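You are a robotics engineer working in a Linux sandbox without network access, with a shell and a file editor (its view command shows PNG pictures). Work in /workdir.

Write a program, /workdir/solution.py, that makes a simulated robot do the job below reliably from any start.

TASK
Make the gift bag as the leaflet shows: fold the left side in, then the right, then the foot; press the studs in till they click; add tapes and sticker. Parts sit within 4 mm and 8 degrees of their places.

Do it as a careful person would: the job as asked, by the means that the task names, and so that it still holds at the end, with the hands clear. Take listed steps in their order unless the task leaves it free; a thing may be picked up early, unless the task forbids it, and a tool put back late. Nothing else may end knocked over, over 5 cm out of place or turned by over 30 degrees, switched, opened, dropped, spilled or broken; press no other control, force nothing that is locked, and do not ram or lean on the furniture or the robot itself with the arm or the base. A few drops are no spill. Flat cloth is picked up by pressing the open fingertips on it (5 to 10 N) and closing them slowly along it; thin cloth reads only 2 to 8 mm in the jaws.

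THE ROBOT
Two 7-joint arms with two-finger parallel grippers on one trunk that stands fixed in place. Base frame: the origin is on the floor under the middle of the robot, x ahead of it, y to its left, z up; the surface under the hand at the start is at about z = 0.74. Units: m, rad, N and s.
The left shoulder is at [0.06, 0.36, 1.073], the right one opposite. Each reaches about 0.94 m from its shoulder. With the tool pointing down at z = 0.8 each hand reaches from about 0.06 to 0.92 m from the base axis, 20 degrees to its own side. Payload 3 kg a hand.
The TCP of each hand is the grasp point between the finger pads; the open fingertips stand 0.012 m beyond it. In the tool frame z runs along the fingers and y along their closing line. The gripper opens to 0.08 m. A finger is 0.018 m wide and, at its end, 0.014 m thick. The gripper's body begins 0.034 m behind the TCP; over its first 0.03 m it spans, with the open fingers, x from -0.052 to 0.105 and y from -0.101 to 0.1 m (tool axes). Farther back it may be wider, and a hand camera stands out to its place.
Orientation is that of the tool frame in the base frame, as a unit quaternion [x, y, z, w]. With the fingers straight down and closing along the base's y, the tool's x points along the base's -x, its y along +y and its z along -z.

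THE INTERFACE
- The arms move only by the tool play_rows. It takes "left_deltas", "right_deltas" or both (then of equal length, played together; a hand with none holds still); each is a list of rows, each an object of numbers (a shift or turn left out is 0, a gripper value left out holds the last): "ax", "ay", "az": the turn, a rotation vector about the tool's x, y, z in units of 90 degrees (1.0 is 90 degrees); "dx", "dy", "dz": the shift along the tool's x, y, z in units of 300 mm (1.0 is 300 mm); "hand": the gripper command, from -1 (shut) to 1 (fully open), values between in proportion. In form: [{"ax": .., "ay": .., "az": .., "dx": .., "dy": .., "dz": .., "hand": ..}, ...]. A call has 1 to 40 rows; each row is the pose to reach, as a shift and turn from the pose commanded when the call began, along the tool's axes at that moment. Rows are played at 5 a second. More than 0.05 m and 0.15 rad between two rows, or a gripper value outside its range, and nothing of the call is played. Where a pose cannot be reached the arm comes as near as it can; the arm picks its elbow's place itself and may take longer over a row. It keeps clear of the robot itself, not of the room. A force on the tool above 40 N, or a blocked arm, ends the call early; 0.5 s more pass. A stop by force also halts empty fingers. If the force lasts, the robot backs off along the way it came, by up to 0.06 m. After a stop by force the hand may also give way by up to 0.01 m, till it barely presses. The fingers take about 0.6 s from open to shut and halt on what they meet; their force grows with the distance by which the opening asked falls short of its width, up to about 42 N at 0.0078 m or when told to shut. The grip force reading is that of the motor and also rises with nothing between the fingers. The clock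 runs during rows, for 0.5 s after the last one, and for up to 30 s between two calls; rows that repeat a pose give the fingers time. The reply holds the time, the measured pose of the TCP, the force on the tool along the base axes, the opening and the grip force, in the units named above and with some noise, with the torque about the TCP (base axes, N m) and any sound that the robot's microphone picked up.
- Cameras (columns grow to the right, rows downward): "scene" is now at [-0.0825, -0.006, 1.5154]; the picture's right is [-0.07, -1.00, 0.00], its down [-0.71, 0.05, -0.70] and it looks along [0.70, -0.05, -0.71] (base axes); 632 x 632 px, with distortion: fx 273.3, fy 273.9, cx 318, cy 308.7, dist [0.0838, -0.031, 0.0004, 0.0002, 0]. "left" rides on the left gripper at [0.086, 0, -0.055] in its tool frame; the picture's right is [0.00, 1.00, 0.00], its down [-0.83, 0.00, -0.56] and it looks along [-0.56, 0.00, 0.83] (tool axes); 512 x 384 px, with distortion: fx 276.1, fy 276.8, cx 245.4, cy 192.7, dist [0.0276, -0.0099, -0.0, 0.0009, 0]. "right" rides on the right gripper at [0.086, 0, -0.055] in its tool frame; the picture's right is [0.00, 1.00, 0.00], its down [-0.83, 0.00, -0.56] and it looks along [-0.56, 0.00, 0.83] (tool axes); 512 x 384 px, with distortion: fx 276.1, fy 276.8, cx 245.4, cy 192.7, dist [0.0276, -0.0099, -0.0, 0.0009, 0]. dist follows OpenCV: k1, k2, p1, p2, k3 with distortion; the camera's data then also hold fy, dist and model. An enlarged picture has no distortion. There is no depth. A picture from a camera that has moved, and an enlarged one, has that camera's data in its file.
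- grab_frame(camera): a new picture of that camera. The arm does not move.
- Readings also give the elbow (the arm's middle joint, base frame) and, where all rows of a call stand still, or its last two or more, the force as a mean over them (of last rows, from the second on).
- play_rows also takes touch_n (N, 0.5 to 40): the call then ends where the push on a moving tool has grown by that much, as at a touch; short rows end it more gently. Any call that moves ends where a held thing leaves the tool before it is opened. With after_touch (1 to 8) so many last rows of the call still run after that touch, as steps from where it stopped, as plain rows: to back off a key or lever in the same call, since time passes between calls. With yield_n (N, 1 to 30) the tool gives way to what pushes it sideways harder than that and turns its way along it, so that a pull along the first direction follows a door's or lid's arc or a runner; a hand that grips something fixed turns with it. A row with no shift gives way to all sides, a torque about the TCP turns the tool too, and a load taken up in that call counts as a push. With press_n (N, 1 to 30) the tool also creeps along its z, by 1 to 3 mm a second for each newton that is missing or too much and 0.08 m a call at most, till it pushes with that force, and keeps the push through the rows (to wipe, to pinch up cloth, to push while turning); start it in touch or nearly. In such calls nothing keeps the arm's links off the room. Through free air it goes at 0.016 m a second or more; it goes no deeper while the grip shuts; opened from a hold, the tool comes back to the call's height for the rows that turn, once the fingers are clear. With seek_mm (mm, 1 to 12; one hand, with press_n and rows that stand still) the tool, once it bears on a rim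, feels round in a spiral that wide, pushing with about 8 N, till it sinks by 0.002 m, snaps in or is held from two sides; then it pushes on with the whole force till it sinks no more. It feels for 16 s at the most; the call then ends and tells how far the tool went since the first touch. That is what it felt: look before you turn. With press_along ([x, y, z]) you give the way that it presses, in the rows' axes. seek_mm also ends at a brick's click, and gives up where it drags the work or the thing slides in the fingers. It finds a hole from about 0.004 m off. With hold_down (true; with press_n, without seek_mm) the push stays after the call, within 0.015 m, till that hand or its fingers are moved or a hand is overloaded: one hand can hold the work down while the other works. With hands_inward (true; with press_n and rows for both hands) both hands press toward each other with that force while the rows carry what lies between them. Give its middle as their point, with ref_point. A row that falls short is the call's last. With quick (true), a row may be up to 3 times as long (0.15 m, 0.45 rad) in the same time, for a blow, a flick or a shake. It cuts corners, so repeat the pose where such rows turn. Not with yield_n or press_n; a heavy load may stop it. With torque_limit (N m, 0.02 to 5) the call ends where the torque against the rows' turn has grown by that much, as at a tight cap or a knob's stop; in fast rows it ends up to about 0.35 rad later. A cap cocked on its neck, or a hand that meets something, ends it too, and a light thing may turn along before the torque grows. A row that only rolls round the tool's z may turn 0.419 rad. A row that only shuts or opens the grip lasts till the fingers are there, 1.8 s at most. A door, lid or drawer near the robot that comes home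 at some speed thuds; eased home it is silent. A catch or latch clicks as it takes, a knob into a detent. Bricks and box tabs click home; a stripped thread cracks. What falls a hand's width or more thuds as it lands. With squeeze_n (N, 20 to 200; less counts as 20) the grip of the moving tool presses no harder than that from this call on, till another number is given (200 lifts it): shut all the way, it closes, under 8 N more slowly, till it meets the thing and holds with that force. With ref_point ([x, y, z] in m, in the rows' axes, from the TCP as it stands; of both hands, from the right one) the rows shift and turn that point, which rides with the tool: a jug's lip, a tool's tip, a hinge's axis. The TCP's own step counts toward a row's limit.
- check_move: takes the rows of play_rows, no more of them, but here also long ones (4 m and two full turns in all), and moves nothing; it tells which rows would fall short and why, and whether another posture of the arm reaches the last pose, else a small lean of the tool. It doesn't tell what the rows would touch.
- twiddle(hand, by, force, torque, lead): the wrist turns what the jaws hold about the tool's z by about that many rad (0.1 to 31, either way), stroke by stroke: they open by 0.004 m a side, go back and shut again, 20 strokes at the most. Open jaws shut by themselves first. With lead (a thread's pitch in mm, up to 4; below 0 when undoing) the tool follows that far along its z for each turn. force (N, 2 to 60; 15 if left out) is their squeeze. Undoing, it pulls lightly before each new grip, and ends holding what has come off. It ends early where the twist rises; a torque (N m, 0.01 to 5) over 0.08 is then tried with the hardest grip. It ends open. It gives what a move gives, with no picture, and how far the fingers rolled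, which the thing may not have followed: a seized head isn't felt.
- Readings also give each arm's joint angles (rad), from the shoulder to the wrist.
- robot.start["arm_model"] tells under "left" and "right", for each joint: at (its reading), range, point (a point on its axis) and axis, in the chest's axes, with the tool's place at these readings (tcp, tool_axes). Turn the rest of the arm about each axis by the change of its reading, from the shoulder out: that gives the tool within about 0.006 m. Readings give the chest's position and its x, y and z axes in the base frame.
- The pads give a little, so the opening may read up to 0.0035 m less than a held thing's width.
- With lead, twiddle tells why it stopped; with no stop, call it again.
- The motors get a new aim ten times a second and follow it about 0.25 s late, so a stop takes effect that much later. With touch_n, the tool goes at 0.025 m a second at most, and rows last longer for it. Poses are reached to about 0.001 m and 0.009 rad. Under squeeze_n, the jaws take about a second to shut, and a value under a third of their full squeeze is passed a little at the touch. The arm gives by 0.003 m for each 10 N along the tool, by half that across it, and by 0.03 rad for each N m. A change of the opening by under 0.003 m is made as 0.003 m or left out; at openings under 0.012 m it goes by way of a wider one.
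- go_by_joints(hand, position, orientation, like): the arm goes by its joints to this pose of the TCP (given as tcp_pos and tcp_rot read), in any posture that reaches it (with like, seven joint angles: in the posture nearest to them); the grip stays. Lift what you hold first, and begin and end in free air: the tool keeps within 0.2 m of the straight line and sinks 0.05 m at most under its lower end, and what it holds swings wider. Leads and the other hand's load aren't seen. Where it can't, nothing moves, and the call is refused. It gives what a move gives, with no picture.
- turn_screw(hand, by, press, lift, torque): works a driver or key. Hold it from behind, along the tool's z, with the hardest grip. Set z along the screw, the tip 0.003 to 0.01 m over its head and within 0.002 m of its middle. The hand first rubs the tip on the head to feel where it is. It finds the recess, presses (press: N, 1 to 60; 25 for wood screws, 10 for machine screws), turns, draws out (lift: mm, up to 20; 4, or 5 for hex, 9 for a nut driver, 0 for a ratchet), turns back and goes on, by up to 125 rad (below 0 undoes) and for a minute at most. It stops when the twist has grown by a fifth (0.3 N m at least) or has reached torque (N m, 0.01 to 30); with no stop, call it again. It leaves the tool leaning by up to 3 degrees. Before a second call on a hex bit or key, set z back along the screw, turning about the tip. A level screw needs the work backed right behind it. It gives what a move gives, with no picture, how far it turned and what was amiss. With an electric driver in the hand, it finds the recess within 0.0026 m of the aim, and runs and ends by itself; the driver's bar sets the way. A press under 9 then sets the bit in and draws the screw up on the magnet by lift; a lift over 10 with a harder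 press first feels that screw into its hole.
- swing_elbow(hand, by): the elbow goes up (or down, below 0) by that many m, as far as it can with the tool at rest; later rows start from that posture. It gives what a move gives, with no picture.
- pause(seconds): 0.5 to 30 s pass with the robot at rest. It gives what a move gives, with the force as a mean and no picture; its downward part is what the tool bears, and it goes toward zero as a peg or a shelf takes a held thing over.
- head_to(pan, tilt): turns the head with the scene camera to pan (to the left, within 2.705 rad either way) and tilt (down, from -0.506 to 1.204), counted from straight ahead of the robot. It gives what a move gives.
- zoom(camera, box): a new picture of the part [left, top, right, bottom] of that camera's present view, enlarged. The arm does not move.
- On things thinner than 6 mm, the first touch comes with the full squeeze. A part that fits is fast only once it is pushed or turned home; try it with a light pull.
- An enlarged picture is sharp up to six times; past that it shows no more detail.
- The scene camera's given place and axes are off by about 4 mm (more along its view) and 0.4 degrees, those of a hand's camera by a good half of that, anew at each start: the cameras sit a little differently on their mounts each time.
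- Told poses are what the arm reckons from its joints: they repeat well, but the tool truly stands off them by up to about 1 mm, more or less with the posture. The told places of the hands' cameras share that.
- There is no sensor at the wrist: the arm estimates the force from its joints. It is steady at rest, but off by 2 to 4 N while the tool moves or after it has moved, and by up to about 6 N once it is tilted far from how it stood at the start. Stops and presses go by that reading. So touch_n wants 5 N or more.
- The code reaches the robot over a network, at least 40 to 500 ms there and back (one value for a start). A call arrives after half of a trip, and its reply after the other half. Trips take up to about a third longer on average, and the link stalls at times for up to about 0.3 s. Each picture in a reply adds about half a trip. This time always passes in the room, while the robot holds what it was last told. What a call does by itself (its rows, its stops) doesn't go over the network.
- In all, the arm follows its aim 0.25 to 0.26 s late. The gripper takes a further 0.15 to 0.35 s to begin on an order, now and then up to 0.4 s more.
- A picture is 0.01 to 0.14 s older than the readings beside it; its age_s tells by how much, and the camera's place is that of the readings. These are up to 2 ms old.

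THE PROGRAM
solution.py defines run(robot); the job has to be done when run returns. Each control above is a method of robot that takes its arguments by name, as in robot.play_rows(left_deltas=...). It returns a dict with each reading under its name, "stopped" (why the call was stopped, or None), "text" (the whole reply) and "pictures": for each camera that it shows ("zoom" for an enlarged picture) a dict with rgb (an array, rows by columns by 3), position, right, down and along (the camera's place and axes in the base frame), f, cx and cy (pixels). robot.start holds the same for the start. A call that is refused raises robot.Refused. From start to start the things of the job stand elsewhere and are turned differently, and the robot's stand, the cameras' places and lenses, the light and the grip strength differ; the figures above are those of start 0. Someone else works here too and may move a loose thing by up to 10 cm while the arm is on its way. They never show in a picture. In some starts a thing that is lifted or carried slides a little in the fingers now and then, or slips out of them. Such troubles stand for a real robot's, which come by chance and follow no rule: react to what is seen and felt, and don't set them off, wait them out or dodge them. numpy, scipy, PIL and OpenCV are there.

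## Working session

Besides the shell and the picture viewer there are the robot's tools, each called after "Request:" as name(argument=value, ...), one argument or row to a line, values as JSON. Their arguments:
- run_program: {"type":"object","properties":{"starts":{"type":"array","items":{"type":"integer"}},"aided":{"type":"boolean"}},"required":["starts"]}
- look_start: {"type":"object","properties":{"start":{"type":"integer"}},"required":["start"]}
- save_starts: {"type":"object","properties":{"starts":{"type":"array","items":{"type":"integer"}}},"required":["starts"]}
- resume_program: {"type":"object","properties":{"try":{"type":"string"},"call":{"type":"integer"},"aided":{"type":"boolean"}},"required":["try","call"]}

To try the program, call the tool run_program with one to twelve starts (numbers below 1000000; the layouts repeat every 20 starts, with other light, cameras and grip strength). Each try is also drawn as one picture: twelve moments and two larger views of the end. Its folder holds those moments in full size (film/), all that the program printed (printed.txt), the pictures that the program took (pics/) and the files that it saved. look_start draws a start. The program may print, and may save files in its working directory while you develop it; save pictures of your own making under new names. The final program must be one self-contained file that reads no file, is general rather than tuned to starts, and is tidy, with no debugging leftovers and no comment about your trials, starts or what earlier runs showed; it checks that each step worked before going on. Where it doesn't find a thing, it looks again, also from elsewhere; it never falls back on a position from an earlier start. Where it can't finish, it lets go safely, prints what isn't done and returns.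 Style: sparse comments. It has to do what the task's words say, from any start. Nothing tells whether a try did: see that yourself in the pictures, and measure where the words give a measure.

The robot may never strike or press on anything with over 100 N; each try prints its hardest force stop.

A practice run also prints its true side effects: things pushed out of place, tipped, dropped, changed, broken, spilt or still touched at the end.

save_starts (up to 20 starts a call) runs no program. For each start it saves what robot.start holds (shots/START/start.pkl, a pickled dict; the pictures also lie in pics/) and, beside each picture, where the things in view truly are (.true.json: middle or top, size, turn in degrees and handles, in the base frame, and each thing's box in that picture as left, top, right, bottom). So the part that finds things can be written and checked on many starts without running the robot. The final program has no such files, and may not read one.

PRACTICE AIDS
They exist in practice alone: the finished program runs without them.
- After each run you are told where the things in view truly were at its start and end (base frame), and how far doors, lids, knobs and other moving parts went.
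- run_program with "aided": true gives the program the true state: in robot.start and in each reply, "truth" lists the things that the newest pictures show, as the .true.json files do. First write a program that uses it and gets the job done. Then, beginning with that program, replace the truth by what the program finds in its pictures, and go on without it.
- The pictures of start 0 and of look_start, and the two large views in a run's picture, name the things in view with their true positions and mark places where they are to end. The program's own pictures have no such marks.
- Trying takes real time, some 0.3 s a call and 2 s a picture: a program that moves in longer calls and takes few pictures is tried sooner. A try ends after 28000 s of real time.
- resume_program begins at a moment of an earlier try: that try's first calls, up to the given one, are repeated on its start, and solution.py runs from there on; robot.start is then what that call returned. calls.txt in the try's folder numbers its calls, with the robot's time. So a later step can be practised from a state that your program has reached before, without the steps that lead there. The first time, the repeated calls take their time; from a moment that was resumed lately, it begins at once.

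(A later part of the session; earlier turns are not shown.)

```bash
cd /workdir && cat src/60_fold.py src/70_studs.py src/80_tapes.py
```

```text
# ---------------------------------------------------------------- folding

LEAN = rad(35)
# The fingertip's way round a fold line: degrees and distance.
SIDE_SWEEP = ((8, 0.105), (10, 0.082), (25, 0.078), (45, 0.075), (70, 0.065), (90, 0.055), (110, 0.045), (130, 0.035), (145, 0.03))
FOOT_SWEEP = ((13, 0.055), (20, 0.036), (40, 0.034), (70, 0.032), (90, 0.03), (110, 0.028), (130, 0.025), (145, 0.024))
# For each flap: where the other hand holds, where along the fold line the fingers go, their opening, and how far inside the line they crease.
FOLDS = (((0.06, 0.02, 0.0), (0.0, -0.03), 0.05, 0.006),
         ((-0.055, -0.03, 0.001), (0.0, 0.02), 0.05, 0.006),
         ((0.01, 0.02, 0.002), (-0.02, 0.0), 0.03, 0.004))
HOLD_WIDTH = 0.05
FOLDED = rad([160, 160, 154])


class Folder(Tidier):
    def turn_plan(self, corner, angle):
        """Pushing a side flap's edge near a corner swings the sheet round a point on its far side."""
        sheet = self.sheet
        pivot = sheet.centre - 0.115 * unit(sheet.at(0.145 * corner[0], HALF_V * corner[1]) - sheet.centre)
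        start = sheet.at(0.145 * corner[0], (HALF_V + 0.012) * corner[1], 0.008)
        angles = np.linspace(-0.05 * np.sign(angle), angle, 2 + int(abs(angle) / 0.12))
        fingers = [placing(Z * TIP, pointing(), pivot + turn(Z * a) @ (start - pivot)) for a in angles]
        sheets = [sheet.moved(pivot + turn(Z * a) @ (sheet.centre - pivot), sheet.yaw + a) for a in np.linspace(0, angle, 4)]
        arm = max(self.rig.arms, key=lambda arm: min(map(arm.slack, fingers)))
        supports = np.array([state.centre + 0.04 * heading(k * np.pi / 2) for state in sheets for k in range(4)])
        return sheets, [(arm, pose, 0.0) for pose in fingers], supports

    def square_up(self):
        """Turns the open sheet till its foot faces the robot."""
        for _ in range(14):
            error = wrap(-np.pi / 2 - self.sheet.yaw)
            if abs(error) < rad(8):
                return
            angle = np.clip(error, -0.62, 0.62)
            corner = min(((side, -side * np.sign(angle)) for side in (-1, 1)),
                         key=lambda corner: self.free_shift(self.fixed(), *self.turn_plan(corner, angle))[1])
            self.make_room(lambda: self.turn_plan(corner, angle))
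            sheets, hands, _ = self.turn_plan(corner, angle)
            arm, fingers = hands[0][0], [pose for _, pose, _ in hands]
            self.travel(arm, fingers[0] + Z * 0.1, 0.0)
            arm.move(fingers[0] + Z * 0.03)
            arm.move(*fingers, step=0.012)
            arm.move(fingers[-2], fingers[-2] + Z * 0.08, step=0.02)
            self.sheet = sheets[-1]
            self.survey()
        raise Trouble("the sheet won't turn")

    def fold_plan(self, flap):
        """The holding and the folding arm, the pose in which the one holds, and the other's poses up to the crease."""
        sheet = self.sheet
        spot, along, _, inset = FOLDS[flap]
        holder, folder = (self.left, self.right) if flap == RIGHT_FLAP else (self.right, self.left)
        low_edge, high_edge = (-0.009, 0, TIP), (0.009, 0, TIP)
        hold = placing(low_edge, pointing(azimuth(-holder.sign * sheet.u), LEAN), sheet.at(*spot))
        hinge, out = sheet.hinge(flap)
        hinge = hinge + sheet.u * along[0] + sheet.v * along[1] + Z * 0.001
        axes = pointing(azimuth(out), LEAN)
        sweep = [placing(high_edge, axes, hinge + distance * (out * np.cos(rad(angle)) + Z * np.sin(rad(angle))))
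                 for angle, distance in (FOOT_SWEEP if flap == FOOT_FLAP else SIDE_SWEEP)]
        sweep += [placing(low_edge, axes, hinge - out * reach + Z * height) for reach, height in ((0.01, 0.0055), (inset, 0.0))]
        return holder, folder, hold, sweep

    def fold_needs(self, flap):
        holder, folder, hold, sweep = self.fold_plan(flap)
        hands = [(holder, hold, HOLD_WIDTH)] + [(folder, pose, FOLDS[flap][2]) for pose in sweep[:2] + sweep[-1:]]
        return [self.sheet], hands, self.sheet.points(3, 0.9 * Sheet.PANEL)

    def fold(self, flap):
        """One hand holds the panel while the other sweeps the flap over and creases it."""
        self.make_room(lambda: self.fold_needs(flap))
        holder, folder, hold, sweep = self.fold_plan(flap)
        out = self.sheet.hinge(flap)[1]
        back = {holder: -holder.sign * self.sheet.u * 0.06 + Z * 0.11, folder: out * 0.01 + Z * 0.11}
        self.rig.travel({holder: hold + back[holder], folder: sweep[0] + back[folder]}, self.everything(), self.table_z + 0.13,
                        {holder: HOLD_WIDTH, folder: FOLDS[flap][2]})
        self.refit([self.picture(arm.side) for arm in (holder, folder)])
        _, _, hold, sweep = self.fold_plan(flap)
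        holder.move(hold + Z * 0.02)
        holder.press(hold, 14.0)
        self.confirm_sheet(folder)
        self.unsure_flap = flap
        folder.move(sweep[0] + Z * 0.03)
        folder.move(*sweep[:-1], step=0.008)
        folder.press(sweep[-1], 25.0)
        self.rig.call("pause", seconds=1.0)
        self.sheet = self.sheet.bent(flap, rad(174))
        for arm, away in ((folder, out * 0.08), (holder, back[holder])):
            arm.move(arm.aim + Z * 0.02, step=0.01)
            arm.move(arm.aim + away * (1, 1, 0) + Z * 0.09)

    def is_folded(self, flap):
        """Looks at how a flap lies; at the foot, whose rise the head can't see, from the side."""
        self.survey()
        if flap == FOOT_FLAP and self.sheet.angles[flap] > 0.85:
            views = list(self.looks(self.left, self.sheet.at(0, -0.06), 0.26, (-0.9, 0.9), width=WIDE))
            self.sheet = self.sheet.bent(flap, rad(166))
            self.refit(views)
            angle = foot_angle(views, self.sheet) if len(views) == 2 else None
            self.sheet = self.sheet.bent(flap, angle or rad(100))
        self.unsure_flap = None
        return self.sheet.angles[flap] > FOLDED[flap]


# ---------------------------------------------------------------- setting the studs

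class StudSetter(Folder):
    def find_stud(self):
        """The place of a loose stud; where the head shows none, the hand's camera looks round."""
        if not self.studs:
            self.survey()
        for u, v in product((-0.25, 0.0, -0.42, 0.22), (0.0, 0.12)):
            if self.studs:
                break
            for view in self.looks(self.left, self.sheet.at(u, v), 0.32, (-1.3, 1.3), width=WIDE):
                self.note_studs(view, 0.2)
        if not self.studs:
            raise Trouble("no loose stud is to be seen")
        return min(self.studs, key=lambda place: apart(place, self.sheet.at(0, -0.09)))

    def fetch_stud(self):
        """Ends with a stud held straight, pin down."""
        place = self.find_stud()
        for _ in range(7):
            self.pick(self.examine(place))
            if abs(self.righting_pitch()) < rad(7) and abs(self.left.aim.axes[2, 0]) < 0.05:
                return
            place = self.set_aside()
        raise Trouble("the stud won't stand upright")

    def stud_pose(self, place, head=(0, 0, 0.008)):
        """The pose in which a held stud's pin meets the socket."""
        return placing(head, pointing(self.sheet.yaw + np.pi / 2), self.sheet.at(*place, 0.0107))

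    def stud_needs(self):
        hands = [(self.left, self.stud_pose(place), STUD_WIDTH) for place in STUD_PLACES]
        return [self.sheet], hands, self.sheet.points(3, 0.9 * Sheet.PANEL)

    def push_home(self, touch):
        """Pushes harder by steps till it clicks. Tells whether it did."""
        arm, clicks, depth = self.left, self.rig.clicks, 0.007
        arm.move(touch + Z * 0.014, step=0.012)
        arm.move(touch + Z * 0.003, step=0.003)
        idle = arm.load
        try:
            while self.rig.clicks == clicks and depth < 0.02 and arm.load - idle < 34:
                arm.move(touch + Z * -depth, step=0.002)
                depth += 0.002
        except Trouble:
            pass
        arm.move(touch + Z * -0.001, step=0.004)
        return self.rig.clicks > clicks

    def set_stud(self, place):
        arm = self.left
        self.make_room(self.stud_needs)
        self.fetch_stud()
        self.travel(arm, self.stud_pose(place, self.held.centre) + Z * 0.05, low=0.06)
        view = self.picture("left")
        self.refit([view])
        if not self.holds_stud():
            raise Trouble("the stud slipped out")
        clicked = self.push_home(self.stud_pose(place, self.held.centre))
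        arm.grip(STUD_WIDTH)
        self.held = None
        arm.move(arm.aim + Z * 0.015, arm.aim + Z * 0.06, step=0.015)
        if not clicked:
            stud = self.examine(self.sheet.at(*place, 0.01))
            if apart(stud.centre, self.sheet.at(*place)) > 0.003 or stud.tilt > rad(12):
                raise Trouble("the stud missed its socket")
            top = placing(Z * TIP, pointing(), stud.centre + Z * 0.005)
            self.travel(arm, top + Z * 0.03, 0.0)
            clicked = self.push_home(top)
            arm.move(top + Z * 0.05)
            if not clicked:
                raise Trouble("the stud doesn't click")
            self.studs.pop()
        self.filled.append(place)


# ---------------------------------------------------------------- the tapes and the sticker

PINCH = (0, 0, 0.0135)
# While a strip is laid, its pinched joint goes round its far end: degrees of the strip and of the hand's roll.
LAY_SWEEP = ((64, 28), (50, 28), (40, 22), (32, 8), (21, 10), (11, 12))
BAG_TOP = 0.0033
FIRST_GAP = 0.02


class BagMaker(StudSetter):
    def label_on_rack(self, label):
        if "tape holder" not in self.fixtures:
            raise Trouble("the tape holder isn't to be seen")
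        rack = self.fixtures["tape holder"].pose
        score, pose = find_label(self.overview, label, rack.world((-0.02, 0, RACK_TOP)), azimuth(rack.axes[:, 0]), 0.08, 0.001)
        if score < 0.15:
            raise Trouble(f"no {label[0]} is on the holder")
        return pose

    @staticmethod
    def pinch_steps(label, pose):
        """Poses and openings in which the lower finger lifts the free end round its joint, without sliding on the glue."""
        tab, axes = label[2] / 3, pointing(azimuth(pose.axes[:, 1]), roll=rad(30))
        pinch = placing(PINCH, axes, pose.world((-tab / 2, 0, 0)))
        steps = [(pinch + axes[:, 2] * tab * (1 - np.cos(a)), 2 * tab * np.sin(a)) for a in rad([54, 45, 36, 28, 20, 0])]
        return [(steps[0][0], 0.05)] + steps

    def lay_poses(self, label):
        _, _, length, _, v = label
        radius = 2 * length / 3 - 0.0004
        return [placing(PINCH, pointing(self.sheet.yaw + np.pi / 2, roll=rad(roll)),
                        self.sheet.at(length / 2 - radius * np.cos(rad(angle)), v, BAG_TOP + radius * np.sin(rad(angle))))
                for angle, roll in LAY_SWEEP]

    def label_needs(self, label):
        sheet, poses = self.sheet, self.lay_poses(label)
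        supports = np.array([sheet.at(u, v) for u in (-0.05, 0.07) for v in (min(label[4], 0.0) - 0.035, 0.09)])
        needs = [[sheet], [(self.right, poses[k], 0.04) for k in (0, 3, 5)] + [(self.right, self.pinning(label), 0.052)], supports]
        if self.right not in self.carrying:
            needs.append(surface(hand_boxes(*self.pinch_steps(label, self.label_on_rack(label))[0]), 0.02) + Z * 0.008)
        return needs

    def peel(self, label):
        """Pinches the free end of a strip and peels it off the holder."""
        self.survey()
        self.make_room(lambda: self.label_needs(label))
        arm, pose = self.right, self.label_on_rack(label)
        yaw = azimuth(pose.axes[:, 1])
        for view in self.looks(arm, pose.at, 0.2, (yaw, yaw - 1.2), width=0.05):
            score, pose = find_label(view, label, pose.at, yaw - np.pi / 2, 0.02, 0.0004)
            if score > 0.5:
                break
        else:
            raise Trouble(f"the {label[0]} isn't where it was")
        steps = self.pinch_steps(label, pose)
        pinch = steps[-1][0]
        self.travel(arm, pinch + pinch.axes[:, 2] * -0.03, 0.05, 0.12)
        for goal, width in steps:
            arm.move(goal, step=0.01, width=width)
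        self.carrying[arm] = label
        arm.move(*[pinch + pose.axes @ (ahead, 0, rise) for ahead, rise in ((0, 0.008), (0.005, 0.02), (0.01, 0.06))], step=0.005)

    def landing_miss(self, label):
        """How far from its place a strip's far end rests on the bag, which it slides on till it lies flat."""
        _, _, length, width, v = label
        sheet, miss = self.sheet, np.zeros(3)
        corner = sheet.at(length / 2, v - width / 2, BAG_TOP)
        view = self.picture("right", corner + 0.04 * np.vstack([X, Y, -X, -Y]))
        end, side = (sheet.v, 0.85 * width, sheet.u), (0.4 * Z - sheet.u, 0.2 * length, -sheet.v)
        for along, extent, out in (end, side, end, side):
            runs = np.linspace(0.002, extent, 11)
            points = corner + miss + along * runs[:, None]
            pixels, normals = view.normals(points, points + 0.001 * along, points - 0.005 * out)
            found, good = view.edges(view.strip, pixels, normals, 0.008 * view.scale(corner))
            if good.sum() > 4:
                offsets = (view.meet(view.rays(found), points[:, 2:]) - points) @ out
                miss += out * siegelslopes(offsets[good], runs[good])[1]
        return miss

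    def lay(self, label):
        """Sets the hanging end down and lays the rest of the strip after it."""
        arm = self.right
        if arm not in self.carrying:
            return
        self.make_room(lambda: self.label_needs(label))
        self.refit(list(self.looks(arm, self.sheet.at(0, -0.01), 0.26, [0.0])))
        poses = self.lay_poses(label)
        self.travel(arm, poses[0] + Z * 0.02, low=0.11)
        self.confirm_sheet(arm)
        arm.move(*poses[:4], step=0.004)
        shift = np.zeros(3)
        for _ in range(3):
            miss = self.landing_miss(label)
            shift -= miss
            if np.linalg.norm(miss) < 0.001:
                break
            arm.move(poses[3] + shift, step=0.003)
        arm.move(*[pose + shift for pose in poses[3:]], step=0.003)
        del self.carrying[arm]
        self.let_go(label)

    def pinning(self, label):
        axes = pointing(self.sheet.yaw + np.pi / 2, roll=rad(-5))
        return placing((0, -FIRST_GAP / 2 - 0.014, TIP), axes, self.sheet.at(label[2] / 6 + 0.005, label[4], BAG_TOP))

    def let_go(self, label):
        """Opens the jaws clear of the bag. Then one finger holds the far end down while the other leaves the glue."""
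        arm = self.right
        arm.grip(FIRST_GAP)
        arm.press(self.pinning(label), 7.0)
        arm.move(arm.aim, arm.aim + arm.aim.axes[:, 1] * 0.018, step=0.002, width=np.linspace(FIRST_GAP + 0.004, FIRST_GAP + 0.036, 9))
        arm.move(arm.aim + Z * 0.05, step=0.004)

    def label_error(self, label):
        """A strip's pose on the bag and how far it is from its place (m, rad), or None if it isn't there."""
        for view in self.looks(self.right, self.sheet.at(0, label[4] / 2), 0.26, (0.0, 1.2), width=WIDE):
            sheet, share = find_sheet(view, [self.sheet], 0.06, 0.24)
            place = sheet.at(0, label[4], 0.003)
            score, pose = find_label(view, label, place, sheet.yaw, 0.025, 0.0005)
            if share > 0.45 and score > 0.4:
                self.sheet = sheet
                return pose, apart(pose.at, place), abs(wrap(azimuth(pose.axes[:, 0]) - sheet.yaw))
        return None

    def smooth(self, label):
        """Checks where a strip lies and presses it down all along."""
        arm, found = self.right, self.label_error(label)
        if found is None:
            raise Trouble(f"the {label[0]} isn't on the bag")
        pose, offset, twist = found
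        spots = [placing(Z * TIP, pointing(azimuth(pose.axes[:, 1])), pose.world((part * label[2] / 3, 0, 0))) for part in (1, 0, -1)]
        self.travel(arm, spots[0] + Z * 0.03, 0.0)
        arm.move(*[spot + Z * height for spot in spots for height in (0.008, -0.004, -0.004, -0.004, 0.008)], step=0.004)
        arm.move(arm.aim + Z * 0.05)
        if offset > 0.004 or twist > rad(8):
            self.flaws.append(f"the {label[0]} lies {1000 * offset:.0f} mm and {deg(twist):.0f} degrees off")

    def finish_flap(self, flap):
        for _ in range(3):
            if self.is_folded(flap):
                return
            if flap == LEFT_FLAP and self.sheet.angles[flap] < 1.0:
                self.square_up()
            self.fold(flap)
        if not self.is_folded(flap):
            raise Trouble("the flap springs back")

    def recover(self):
        """Lets go safely and gets both hands clear."""
        for arm in self.rig.arms:
            if arm.aim.at[2] < self.table_z + 0.08:
                arm.move(arm.aim + Z * 0.02, arm.aim + Z * 0.05, step=0.01)
        if self.holds_stud():
            self.set_aside()
        self.survey()

    def attempt(self, name, step, *arguments):
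        for _ in range(5):
            try:
                return step(*arguments) or True
            except Trouble as trouble:
                print(f"{name}: {trouble}")
            try:
                self.recover()
            except Trouble as trouble:
                print(f"getting clear: {trouble}")
        return False

    def steps(self):
        yield "finding the sheet", self.calibrate
        for flap, name in enumerate(FLAP_NAMES):
            yield f"folding the {name}", self.finish_flap, flap
        for k, place in enumerate(STUD_PLACES):
            yield f"setting stud {k + 1}", self.set_stud, place
        for label, (verb, step) in product(LABELS, (("taking", self.peel), ("laying", self.lay), ("smoothing", self.smooth))):
            yield f"{verb} the {label[0]}", step, label

    def make(self):
        """Does the steps in their order. Gives what isn't done."""
        steps = list(self.steps())
        while steps and self.attempt(*steps[0]):
            steps.pop(0)
        self.attempt("parking", self.park, self.rig.arms)
        return self.flaws + [step[0] for step in steps]


def run(robot):
    undone = BagMaker(robot).make()
    print("Not done: " + "; ".join(undone) if undone else "The gift bag is made.")
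```

```bash
cd /workdir && cat src/20_view.py src/30_sheet.py src/35_parts.py
```

```text
# ---------------------------------------------------------------- pictures

def chroma(rgb):
    """Greenness and warmth; neither changes in a shadow."""
    r, g, b = np.moveaxis(np.log(rgb + 5.0), -1, 0)
    return np.stack([g - (r + b) / 2, (r - b) / 2], -1)


class View:
    """A picture with its camera. Colours are told relative to the table's, as likenesses from 0 to 1."""

    def __init__(self, picture, camera, mount, tint=None):
        self.camera = camera
        self.rgb = np.asarray(picture["rgb"], np.float32)
        self.told = Pose(picture["position"], np.c_[picture["right"], picture["down"], picture["along"]])
        self.focal = np.array([picture["f"], picture.get("fy", picture["f"])])
        self.centre = np.array([picture["cx"], picture["cy"]]) - 0.5
        self.dist = np.asarray(picture.get("dist", np.zeros(5)), float)
        self.set_mount(mount)
        smooth = cv2.GaussianBlur(self.rgb, (0, 0), 0.7)
        colour, value = chroma(smooth), smooth.max(-1)
        self.tint, level = self._table_colour(colour[::3, ::3], value[::3, ::3], tint)
        self.green, self.warm = np.moveaxis(colour - self.tint, -1, 0).astype(np.float32)
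        self.light = (value / level).astype(np.float32)
        self.hidden = np.zeros(value.shape, bool)

    @staticmethod
    def _table_colour(colour, value, tint):
        colour, value = colour[value > 40], value[value > 40]
        if tint is None:
            greenish = colour[(colour[:, 0] > 0.13) & (colour[:, 0] < 0.32) & (np.abs(colour[:, 1]) < 0.3)]
            tint = np.median(greenish, axis=0) if len(greenish) else np.array([0.2, 0.0])
        for _ in range(3):
            near = np.linalg.norm(colour - tint, axis=1) < 0.05
            if near.sum() <= 0.03 * len(near):
                return tint, 0.6 * np.percentile(value, 80) if len(value) else 100.0
            tint = np.median(colour[near], axis=0)
        return tint, np.median(value[near])

    @cached_property
    def foreign(self):
        return ramp(np.hypot(np.minimum(self.green, 0.6 * self.green), 1.2 * self.warm), 0.06, 0.13)

    @cached_property
    def paper(self):
        return self.foreign * ramp(self.light, 0.3, 0.5)

    @cached_property
    def vivid(self):
        vivid = self.paper * ramp(np.hypot(self.green + 0.16, self.warm - 0.03), 0.15, 0.25)
        return cv2.morphologyEx(vivid, cv2.MORPH_CLOSE, disc(3))

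    @cached_property
    def white(self):
        return np.maximum(self.foreign - self.vivid, 0) * ramp(self.light, 0.6, 0.9)

    @cached_property
    def purple(self):
        return ramp(-self.green, 0.25, 0.4) * ramp(0.1 * -self.green - self.warm, 0.0, 0.08)

    @cached_property
    def strip(self):
        """White, purple or a blend of the two, in any light."""
        blend = ramp(-self.green, 0.16, 0.8)
        off = np.hypot(self.green + 0.16 + 0.64 * blend, self.warm - 0.04 + 0.28 * blend)
        return cv2.morphologyEx(1 - ramp(off, 0.13, 0.21), cv2.MORPH_OPEN, disc(5))

    @cached_property
    def wood(self):
        return ramp(self.warm, 0.12, 0.2) * ramp(0.2 - np.abs(self.green + 0.04), 0.0, 0.06)

    @cached_property
    def gold(self):
        return ramp(self.warm + 0.3 * self.green, 0.4, 0.56) * ramp(self.light, 0.15, 0.3)

    def set_mount(self, mount):
        self.eye = Pose(self.told.world(mount[:3]), self.told.axes @ turn(mount[3:]))

    def project(self, points):
        q = self.eye.local(points)
        x, y = np.clip(np.moveaxis(q[..., :2] / np.maximum(q[..., 2:], 1e-3), -1, 0), -1.7, 1.7)
        k1, k2, p1, p2, k3 = self.dist
        r2 = np.minimum(x * x + y * y, 2.9)
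        gain = 1 + r2 * (k1 + r2 * (k2 + r2 * k3))
        return self.centre + self.focal * np.stack([x * gain + 2 * p1 * x * y + p2 * (r2 + 2 * x * x),
                                                    y * gain + 2 * p2 * x * y + p1 * (r2 + 2 * y * y)], -1)

    def rays(self, pixels):
        flat = ((np.reshape(pixels, (-1, 1, 2)) - self.centre) / self.focal).astype(np.float64)
        flat = cv2.undistortPoints(flat, np.eye(3), self.dist)[:, 0]
        return np.c_[flat, np.ones(len(flat))] @ self.eye.axes.T

    def meet(self, rays, z):
        """Where rays from the camera meet a level."""
        return self.eye.at + rays * ((z - self.eye.at[2]) / np.minimum(rays[:, 2:], -1e-3))

    def scale(self, point):
        """Pixels to the metre at a point."""
        return self.focal[0] / max(self.eye.local(point)[2], 1e-3)

    def shows(self, pixels, margin=3):
        size = np.array(self.hidden.shape[::-1]) - 1
        columns, rows = np.clip(np.round(pixels), 0, size).astype(int).T
        return np.all((pixels >= margin) & (pixels <= size - margin), axis=-1) & ~self.hidden[rows, columns]

    @staticmethod
    def sample(image, pixels):
        pixels = pixels.astype(np.float32)
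        return cv2.remap(image.astype(np.float32), pixels[..., 0], pixels[..., 1], cv2.INTER_LINEAR)

    def cover(self, solids, grow=0):
        """The pixels that convex solids, each given by points, cover."""
        mask = np.zeros(self.hidden.shape, np.uint8)
        for points in solids:
            points = points[self.eye.local(points)[:, 2] > 0.02]
            if len(points) > 2:
                cv2.fillConvexPoly(mask, cv2.convexHull(np.round(self.project(points) * 8).astype(np.int32)), 1, shift=3)
        return cv2.dilate(mask, disc(2 * grow + 1)) > 0

    def normals(self, points, ahead, middles):
        """The pixels of points on outlines, and the normals there that lead away from the middles."""
        pixels = self.project(points)
        normals = (self.project(ahead) - pixels)[:, ::-1] * (1, -1)
        normals /= np.linalg.norm(normals, axis=1, keepdims=True) + 1e-9
        return pixels, normals * np.where(np.sum(normals * (pixels - self.project(middles)), axis=1) < 0, -1, 1)[:, None]

    def edges(self, likeness, pixels, normals, reach):
        """Seeks along each outward normal for where `likeness` ends. Gives the spots and which were found."""
        steps = np.arange(-2 * int(reach) - 8, 2 * int(reach) + 9) / 2
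        lines = pixels[:, None] + normals[:, None] * steps[:, None]
        sideways = normals[:, None, ::-1] * (1, -1)
        like = sum(self.sample(likeness, lines + k * sideways) for k in (-1, 0, 1)) / 3
        rgb = sum(self.sample(self.rgb, lines + k * sideways) ** 2.2 for k in (-1, 0, 1)) / 3e3
        n = len(steps) - 16
        contrast = sum(like[:, k:k + n] - like[:, 16 - k:16 - k + n] for k in range(7)) / 7
        best = np.argmax(contrast - 0.15 * np.abs(steps[8:-8]) / reach, axis=1)
        rows = np.arange(len(pixels))
        window = rgb[rows[:, None], best[:, None] + np.arange(17)]
        step = window[:, 13:].mean(1) - window[:, :4].mean(1)
        slope = np.maximum(np.einsum("nkc,nc->nk", np.diff(window[:, 2:15], axis=1), step), 0) ** 2 + 1e-6
        offset = steps[best + 8] + slope @ (np.arange(12) - 5.5) / slope.sum(1) / 2
        found = pixels + normals * offset[:, None]
        return found, (contrast[rows, best] > 0.55) & (np.abs(offset) < reach)

    def match(self, likeness, solids, centre, yaws, span, cell):
        """Slides the silhouette of some solids over the level of `centre`. Gives (score, place, yaw), best first."""
        shadows = [[(self.meet(centre + points @ turn(Z * yaw).T - self.eye.at, centre[2]) - centre)[:, :2] / cell
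                    for points in solids] for yaw in yaws]
        half, slide = int(max(np.abs(part).max() for shadow in shadows for part in shadow)) + 6, int(span / cell)
        steps = np.arange(-half - slide, half + slide + 1) * cell
        pixels = self.project(centre + X * steps[None, :, None] + Y * steps[:, None, None])
        like, fits = self.sample(likeness * ~self.hidden, pixels), self.sample((2 * likeness - 1) * ~self.hidden, pixels)
        found = []
        for yaw, shadow in zip(yaws, shadows):
            inner = np.zeros((2 * half + 1,) * 2, np.uint8)
            for part in shadow:
                cv2.fillConvexPoly(inner, cv2.convexHull(np.round((part + half) * 8).astype(np.int32)), 1, shift=3)
            outer, rim = cv2.dilate(inner, disc(9)) - inner, inner - cv2.erode(inner, disc(9))
            scores = (cv2.matchTemplate(fits, np.float32(inner / inner.sum() + rim / rim.sum()) / 2, cv2.TM_CCORR)
                      - cv2.matchTemplate(like, np.float32(outer / outer.sum()), cv2.TM_CCORR))
            _, score, _, spot = cv2.minMaxLoc(scores)
            found.append((score, centre + np.r_[np.array(spot) - slide, 0] * cell, yaw))
        return sorted(found, key=lambda item: -item[0])

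    def find(self, likeness, solids, centre, yaw, span, swing, cell):
        """Matches coarsely, then finely. Gives the score and the pose."""
        for coarse in (3, 1):
            step = np.clip(1.5 * coarse * cell / np.abs(np.vstack(solids)[:, :2]).max(), 0.01, 0.15)
            yaws = yaw + step * np.arange(-round(swing / step), round(swing / step) + 1)
            score, centre, yaw = self.match(likeness, solids, centre, yaws, span, coarse * cell)[0]
            span, swing = 16 * cell, 2 * step
        return score, Pose(centre, turn(Z * yaw))


# ---------------------------------------------------------------- the sheet

class Sheet:
    """The panel's middle (top face), its yaw and the three flaps' angles."""

    PANEL = np.array([(-HALF_U, -HALF_V), (HALF_U, -HALF_V), (HALF_U, HALF_V), (-HALF_U, HALF_V)])
    WING = np.array([(0, 0.0023 - HALF_V), (SIDE, 0.0023 - HALF_V), (SIDE, HALF_V), (0, HALF_V)])
    TAPERED = np.array([(0, -HALF_U), (FOOT, FOOT_TAPER - HALF_U), (FOOT, HALF_U - FOOT_TAPER), (0, HALF_U)])
    OUTLINES = (WING * (1, -1), WING, TAPERED, PANEL)

    def __init__(self, state):
        self.state = np.array(state, float)
        self.centre, self.yaw, self.angles = self.state[:3], self.state[3], self.state[4:]
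        self.u, self.v = heading(self.yaw), heading(self.yaw + np.pi / 2)

    def at(self, u, v, height=0.0):
        return self.centre + self.u * u + self.v * v + Z * height

    def local(self, points):
        return (points - self.centre) @ np.c_[self.u, self.v, Z]

    def moved(self, centre, yaw):
        return Sheet(np.r_[centre, yaw, self.angles])

    def bent(self, flap, angle):
        state = self.state.copy()
        state[4 + flap] = angle
        return Sheet(state)

    def hinge(self, flap):
        """The middle of a flap's fold line and the level direction in which the open flap points."""
        out = (-self.u, self.u, -self.v)[flap]
        return self.centre + out * (HALF_V if flap == FOOT_FLAP else HALF_U) + Z * HINGE_RISE[flap], out

    def frames(self):
        """Origin and axes of the left, right and foot flap and of the panel; the last axis leaves the inner face."""
        frames = []
        for flap, angle in enumerate(self.angles):
            origin, out = self.hinge(flap)
            normal = Z * np.cos(angle) - out * np.sin(angle)
            frames.append([origin - HINGE_RISE[flap] * normal, out * np.cos(angle) + Z * np.sin(angle),
                           (-out[1], out[0], 0.0), normal])
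        return np.array(frames + [[self.centre, self.u, self.v, Z]])

    def points(self, faces, spots):
        frames = self.frames()[faces]
        return frames[..., 0, :] + frames[..., 1, :] * spots[..., :1] + frames[..., 2, :] * spots[..., 1:]

    def faces(self):
        return [self.points(k, outline) for k, outline in enumerate(self.OUTLINES)]

    def boxes(self):
        return [Box(Pose(frame[0], frame[1:].T), np.r_[outline.min(0), 0], np.r_[outline.max(0), 0])
                for frame, outline in zip(self.frames(), self.OUTLINES)]

    def agreement(self, view):
        """The area (m2) in which the view shows the pale inside or the vivid print as this state would."""
        faces, frames = self.faces(), self.frames()
        gain = np.zeros(view.hidden.shape, np.float32)
        for k in (3, 0, 1, 2):
            inner = (view.eye.at - frames[k, 0]) @ frames[k, 3] > 0
            mask = view.cover([faces[k]]) & ~view.hidden
            gain[mask] = 2 * view.paper[mask] - view.vivid[mask] - 1 if inner else 2 * view.vivid[mask] - 1
        return gain.sum() / view.scale(self.centre) ** 2

    def outline(self, view, reach):
        """Finds the silhouette in a view: faces, spots on them, normals and pixels, and how many were sought."""
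        faces, spots, ahead = [], [], []
        for k, corners in enumerate(self.OUTLINES):
            for a, b in zip(corners, np.roll(corners, -1, axis=0)):
                for s in np.arange(0.004, np.linalg.norm(b - a) - 0.003, 0.004):
                    faces.append(k)
                    spots.append(a + unit(b - a) * s)
                    ahead.append(a + unit(b - a) * (s + 0.001))
        faces, spots, corners = np.array(faces), np.array(spots), np.array(self.faces())
        pixels, normals = view.normals(self.points(faces, spots), self.points(faces, np.array(ahead)), corners.mean(1)[faces])
        scale = view.scale(self.centre)
        keep = view.shows(pixels, 6) & view.shows(pixels + 3 * normals, 3)
        for polygon, gap in product(view.project(corners), (0.3, 2.0, 2.0 + 0.003 * scale)):
            keep &= depth_in(polygon, pixels + normals * gap) < 0
        faces, spots, pixels, normals = faces[keep], spots[keep], pixels[keep], normals[keep]
        if not keep.any():
            return faces, spots, normals, pixels, 0
        found, good = view.edges(view.paper, pixels, normals, max(reach * scale, 2.5))
        good &= view.shows(found, 5)
        return faces[good], spots[good], normals[good], found[good], len(good)


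def outline_misses(view, sheet, marks, shift=0.0):
    faces, spots, normals, found, _ = marks
    return np.sum((view.project(sheet.points(faces, spots) + shift) - found) * normals, axis=1) / view.scale(sheet.centre)


def fit_sheet(views, sheet, reaches=(0.012, 0.005, 0.0025)):
    """Fits the sheet's silhouette to the views. Gives the sheet and the share of its outline that was seen."""
    prior, scaled = sheet.state, np.zeros(7)
    slack = np.r_[0.01, 0.01, 0.0001, 0.1, 0.06, 0.06, 0.08]

    def misses(scaled):
        return np.concatenate([outline_misses(view, Sheet(prior + scaled * slack), mark) for view, mark in zip(views, marks)])

    for reach in reaches:
        marks = [Sheet(prior + scaled * slack).outline(view, reach) for view in views]
        if sum(len(mark[0]) for mark in marks) < 15:
            return sheet, 0.0
        scaled = solve(lambda x: misses(x) / 0.0015, scaled, reach / 0.006)
    state = prior + scaled * slack
    state[4:] = np.clip(state[4:], 0.0, np.pi)
    return Sheet(state), np.sum(np.abs(misses(scaled)) < 0.0013) / sum(mark[4] for mark in marks)


def read_angle(views, sheet, flap):
    """The sheet with that flap at the angle which the views agree with best."""
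    trials = [sheet.bent(flap, angle) for angle in rad(np.r_[10:130:10, 130:181:4])]
    return max(trials, key=lambda trial: sum(trial.agreement(view) for view in views))


def foot_angle(views, sheet):
    """The angle at which two views show the same print on the foot's outer face, or None."""
    spots = np.array(list(product(np.linspace(0.012, FOOT - 0.003, 14), np.linspace(-0.07, 0.07, 80))))

    def likeness(angle):
        points = sheet.bent(FOOT_FLAP, angle).points(FOOT_FLAP, spots)
        prints = [view.sample(np.dstack([view.green, view.warm]), view.project(points)[None])[0] for view in views]
        return unit((prints[0] - prints[0].mean(0)).ravel()) @ unit((prints[1] - prints[1].mean(0)).ravel())

    angle = max(rad(np.arange(80, 181, 2)), key=likeness)
    return angle if likeness(angle) > 0.6 else None


def find_sheet(view, guesses, span, swing):
    """Looks for the sheet round some guesses. Gives it with the share of its outline that was seen."""
    found = []
    for guess in guesses:
        solids = guess.moved(np.zeros(3), 0.0).faces()
        matches = view.match(view.paper, solids, guess.centre, guess.yaw + np.arange(-swing, swing + 0.01, 0.08), span, 0.005)
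        _, centre, yaw = matches[0]
        _, centre, yaw = view.match(view.paper, solids, centre, yaw + np.linspace(-0.09, 0.09, 7), 0.03, 0.003)[0]
        found.append(fit_sheet([view], guess.moved(centre, yaw)))
    return max(found, key=lambda item: item[0].agreement(view) + 0.01 * item[1])


# ---------------------------------------------------------------- the cameras' seats

CAMERA = Pose((0.086, 0, -0.055), np.c_[(0, 1, 0), (-0.8265, 0, -0.5629), (-0.5629, 0, 0.8265)])
HAND_SLACK = (0.002, 0.002, 0.003, 0.004, 0.004, 0.004)
HEAD_SLACK = (0.004, 0.004, 0.012, 0.007, 0.007, 0.007)
# Edges of a wide open finger's pad that its camera sees, in the tool's axes.
PAD_EDGES = np.array([[(8.32, 41.53, 9.13), (8.7, 49.73, 8.97)], [(8.7, 49.73, 8.97), (8.99, 49.63, -7.98)],
                      [(8.03, 47.64, -7.51), (-8.09, 48.13, -7.05)], [(-8.09, 48.13, -7.05), (-8.33, 41.06, -6.68)]]) / 1000


def pad_marks(view, reach):
    """Points on the finger pads' outlines, with their normals and the pixels where they were found."""
    edges = view.told.world(CAMERA.local(np.stack([PAD_EDGES, PAD_EDGES * (1, -1, 1)])))
    starts, ends = edges[:, :, :1], edges[:, :, 1:]
    points = (starts + (ends - starts) * np.linspace(0.22, 0.78, 5)[:, None]).reshape(-1, 3)
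    middles = np.repeat(edges.mean((1, 2)), 20, axis=0)
    pixels, normals = view.normals(points, np.repeat(ends.reshape(-1, 3), 5, axis=0), middles)
    level = np.median(view.sample(view.light, view.project(0.7 * middles + 0.3 * points)[None]))
    found, good = view.edges(1 - ramp(view.light / max(level, 0.02), 1.3, 1.7), pixels, normals, reach)
    return points[good], normals[good], found[good]


def fit_mounts(views, sheet):
    """Finds how each camera sits, from the sheet's outline and the open fingers. Gives mounts, sheet and shares."""
    cameras = sorted({view.camera for view in views})
    slack = np.concatenate([(0.01, 0.01, 0.003, 0.1, 0.06, 0.06, 0.08)] + [np.full(3 * len(views), 0.0005)]
                           + [HEAD_SLACK if name == "scene" else HAND_SLACK for name in cameras])

    def apply(scaled):
        x = scaled * slack
        mounts = dict(zip(cameras, x[7 + 3 * len(views):].reshape(-1, 6)))
        for view in views:
            view.set_mount(mounts[view.camera])
        return mounts, Sheet(sheet.state + x[:7]), x[7:7 + 3 * len(views)].reshape(-1, 3)

    def misses(scaled):
        _, trial, shifts = apply(scaled)
        return np.concatenate(
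            [outline_misses(view, trial, mark, shift) / 0.0009 for view, mark, shift in zip(views, marks, shifts)]
            + [np.sum((view.project(points) - found) * normals, axis=1) / 0.7 for view, (points, normals, found) in pads])

    scaled = np.zeros(len(slack))
    for reach, pad_reach, width in ((0.016, 0, 6.0), (0.007, 0, 2.0), (0.004, 9, 4.0), (0.003, 3, 1.0)):
        _, fitted, _ = apply(scaled)
        marks = [fitted.outline(view, reach) for view in views]
        pads = [(view, pad_marks(view, pad_reach)) for view in views if pad_reach and view.camera != "scene"]
        scaled = solve(misses, scaled, width, 3)
    mounts, fitted, shifts = apply(scaled)
    shares = [np.sum(np.abs(outline_misses(view, fitted, mark, shift)) < 0.0013) / max(mark[4], 1)
              for view, mark, shift in zip(views, marks, shifts)]
    return mounts, fitted, shares


# ---------------------------------------------------------------- the other things on the table

RACK_TOP = 0.045
# Colour, and the box in the thing's own axes: tilt, low corner and high corner.
FIXTURES = {"leaflet": ("foreign", rad(-30), (-0.21, 0, 0), (0.21, 0, 0.305)),
            "stud holder": ("wood", 0.0, (-0.018, -0.07, 0), (0.018, 0.07, 0.016)),
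            "tape holder": ("foreign", 0.0, (-0.025, -0.095, 0), (0.025, 0.095, RACK_TOP))}


def find_fixture(view, name, table_z, last=None):
    """The thing's box, or None. It is sought near its last place if it has one."""
    colour, tilt, low, high = FIXTURES[name]
    solid = Box(Pose(np.zeros(3), turn(X * tilt)), low, high).points()
    centre, span = (WORK_AREA.mean(0), 0.6) if last is None else (last.pose.at, 0.14)
    centre, yaw, swing = np.r_[centre[:2], table_z], -np.pi / 2, np.pi / 2
    for _ in range(2):
        score, pose = view.find(getattr(view, colour), [solid], centre, yaw, span, swing, 0.002)
        centre, yaw, span, swing = pose.at, wrap(azimuth(pose.axes[:, 0]), -np.pi / 2), 0.05, 0.3
    return Box(Pose(centre, pose.axes @ turn(X * tilt)), low, high) if score > 0.08 else None


def find_table(view, table_z):
    """The outline of the table's top, as far as it is in view."""
    bare = ((view.foreign < 0.4) & (view.light > 0.45) & ~view.hidden).astype(np.uint8)
    patches = blobs(cv2.morphologyEx(bare, cv2.MORPH_OPEN, disc(9)), 1500)
    if not patches:
        raise Trouble("the table isn't in view")
    hull = cv2.convexHull(np.vstack([patch for patch in patches if len(patch) > 0.2 * len(patches[0])]).astype(np.float32))
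    outline = view.meet(view.rays(cv2.approxPolyDP(hull, 2.0, True)[:, 0]), table_z)
    # The near edge's face has the top's colour.
    return outline + X * 0.012 * (outline[:, :1] < outline[:, 0].min() + 0.08)


def find_label(view, label, centre, yaw, span, cell):
    """Looks for a tape or the sticker lying level. Gives the score and its pose."""
    _, colour, length, width, _ = label
    solid = np.array(list(product((-length / 2, length / 2), (-width / 2, width / 2), [0.0])))
    return view.find(getattr(view, colour), [solid], centre, yaw, span, 0.25, cell)


class Stud:
    """The middle of a stud's head, and its axis from the pin to the top."""

    PROFILE = np.array([(0.9, -9.0), (1.6, -8.0), (6.8, -5.0), (7.0, -4.5), (7.0, 2.5), (6.5, 3.7), (5.2, 4.5), (0, 5.0)]) / 1000
    RESTING_TILTS = rad([0, 33, 92, 180])

    def __init__(self, centre, axis=Z):
        self.centre, self.axis = np.array(centre, float), unit(axis)
        self.tilt = np.arccos(np.clip(self.axis[2], -1, 1))

    def extent(self, directions):
        """How far it reaches from the head's middle in each direction."""
        along = (directions @ self.axis)[..., None]
        return (self.PROFILE[:, 0] * np.sqrt(np.maximum(1 - along ** 2, 0)) + self.PROFILE[:, 1] * along).max(-1)

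    def points(self):
        return self.centre + 0.007 * np.array([heading(a) + Z * h for a in np.arange(8) * np.pi / 4 for h in (-0.7, 0.7)])


def gold_patches(view, level, least):
    """Patches of gold that cover at least that share of a stud, each with its place on a level."""
    found = []
    for patch in blobs(cv2.morphologyEx((view.gold > 0.5).astype(np.uint8) * ~view.hidden, cv2.MORPH_CLOSE, disc(3)), 6):
        place = view.meet(view.rays(patch.mean(0)), level)[0]
        if least < len(patch) / (np.pi * (0.007 * view.scale(place)) ** 2) < 4:
            found.append((place, patch))
    return found


def stud_outline(view, near, screens):
    """The normals of planes through the camera that graze a stud, save where one of the boxes screens it."""
    patches = [item for item in gold_patches(view, near[2], 0.3) if apart(item[0], near) < 0.02]
    if not patches:
        return NO_POINTS
    place, patch = min(patches, key=lambda item: apart(item[0], near))
    ways = np.array([heading(a)[:2] for a in np.arange(48) * np.pi / 24])
    steps = np.linspace(-0.001, 0.003, 41) * view.scale(place)
    lines = patch[np.argmax(patch @ ways.T, axis=0)][:, None] + ways[:, None] * steps[:, None]
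    # Its wall mirrors the table, so the edge lies where the last of the yellow fades.
    yellow = view.sample(view.warm + 0.6 * view.green, lines)
    yellow = yellow - yellow[:, -6:].mean(1, keepdims=True) > 0.17
    rim = lines[np.arange(len(ways)), len(steps) - 1 - np.argmax(yellow[:, ::-1], axis=1)]
    rays = view.rays(rim)
    good = yellow.any(1) & view.shows(lines[:, -1])
    for box in screens:
        good &= ~box.blocks(view.eye.at, view.eye.at + rays * (view.eye.local(place)[2] - 0.006), 0.0015)
    planes = np.cross(view.rays(rim + ways[:, ::-1] * (-1, 1)), rays)[good]
    return planes / np.linalg.norm(planes, axis=1, keepdims=True)


def crispness(view, point, radius):
    """How much fine detail the view shows round a point."""
    scale, grey = view.scale(point), np.log(view.rgb[..., 0] + view.rgb[..., 1] + 30)
    detail = cv2.GaussianBlur(grey, (0, 0), 0.0003 * scale) - cv2.GaussianBlur(grey, (0, 0), 0.0006 * scale)
    spots = np.array([[heading(a)[:2] * r for a in np.arange(40) * np.pi / 20] for r in np.sqrt(np.linspace(0.02, 1, 12))])
    return view.sample(detail, view.project(point) + spots * radius * scale).std()


def fit_stud(views, near, screens):
    """Fits a stud to its silhouettes in close views from different sides. Gives it, or None."""
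    outlines = [stud_outline(view, near, screens) for view in views]
    counts = [len(outline) for outline in outlines]
    if sorted(counts)[-2] < 24:
        return None
    normals = np.vstack(outlines)
    eyes = np.repeat([view.eye.at for view in views], counts, axis=0)
    sights = np.repeat([view.eye.axes[:, :2] for view in views], counts, axis=0)

    def stud(x, axes):
        return Stud(near + 0.02 * x[:3], axes @ (x[3], x[4], 0.5))

    def misses(x, axes):
        # The last numbers let each silhouette slide a little in its picture.
        trial, slides = stud(x, axes), 0.0005 * np.repeat(x[5:].reshape(-1, 2), counts, axis=0)
        centres = trial.centre + np.einsum("nij,nj->ni", sights, slides)
        overlap = np.sum(normals * (centres - eyes), axis=1) + trial.extent(normals)
        return overlap / np.where(overlap > 0, 0.0005, 0.00025)

    fits = []
    for tilt, way in [(0, 0), (np.pi, 0)] + list(product(rad([35, 90, 135]), np.arange(6) * np.pi / 3)):
        axes, x = turn(heading(way) * tilt), np.zeros(5 + 2 * len(views))
        for width in (100.0, 1.5):
            x = solve(lambda x: misses(x, axes), x, width, 4)
        fits.append(((np.sum(np.minimum(misses(x, axes) ** 2, 4)) + x[5:] @ x[5:]) / len(normals), stud(x, axes)))
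    misfit, best = min(fits, key=lambda fit: fit[0])
    if abs(best.axis[2]) > 0.7:
        # On end, the outline is nearly the same both ways up; only a pin shows sharp edges on the top.
        top = best.centre + 0.007 * np.sign(best.axis[2]) * best.axis
        inverted = np.mean([crispness(view, top, 0.0026) for view, count in zip(views, counts) if count >= 24]) > 0.045
        misfit, best = min((fit for fit in fits if (fit[1].axis[2] < 0) == inverted), key=lambda fit: fit[0], default=(9.0, None))
    if best: best.misfit, best.fits, best.crisp = misfit, fits, [round(1000 * crispness(view, best.centre + 0.007 * Z, 0.0026)) for view in views]
    return best if misfit < 1.2 else None
```

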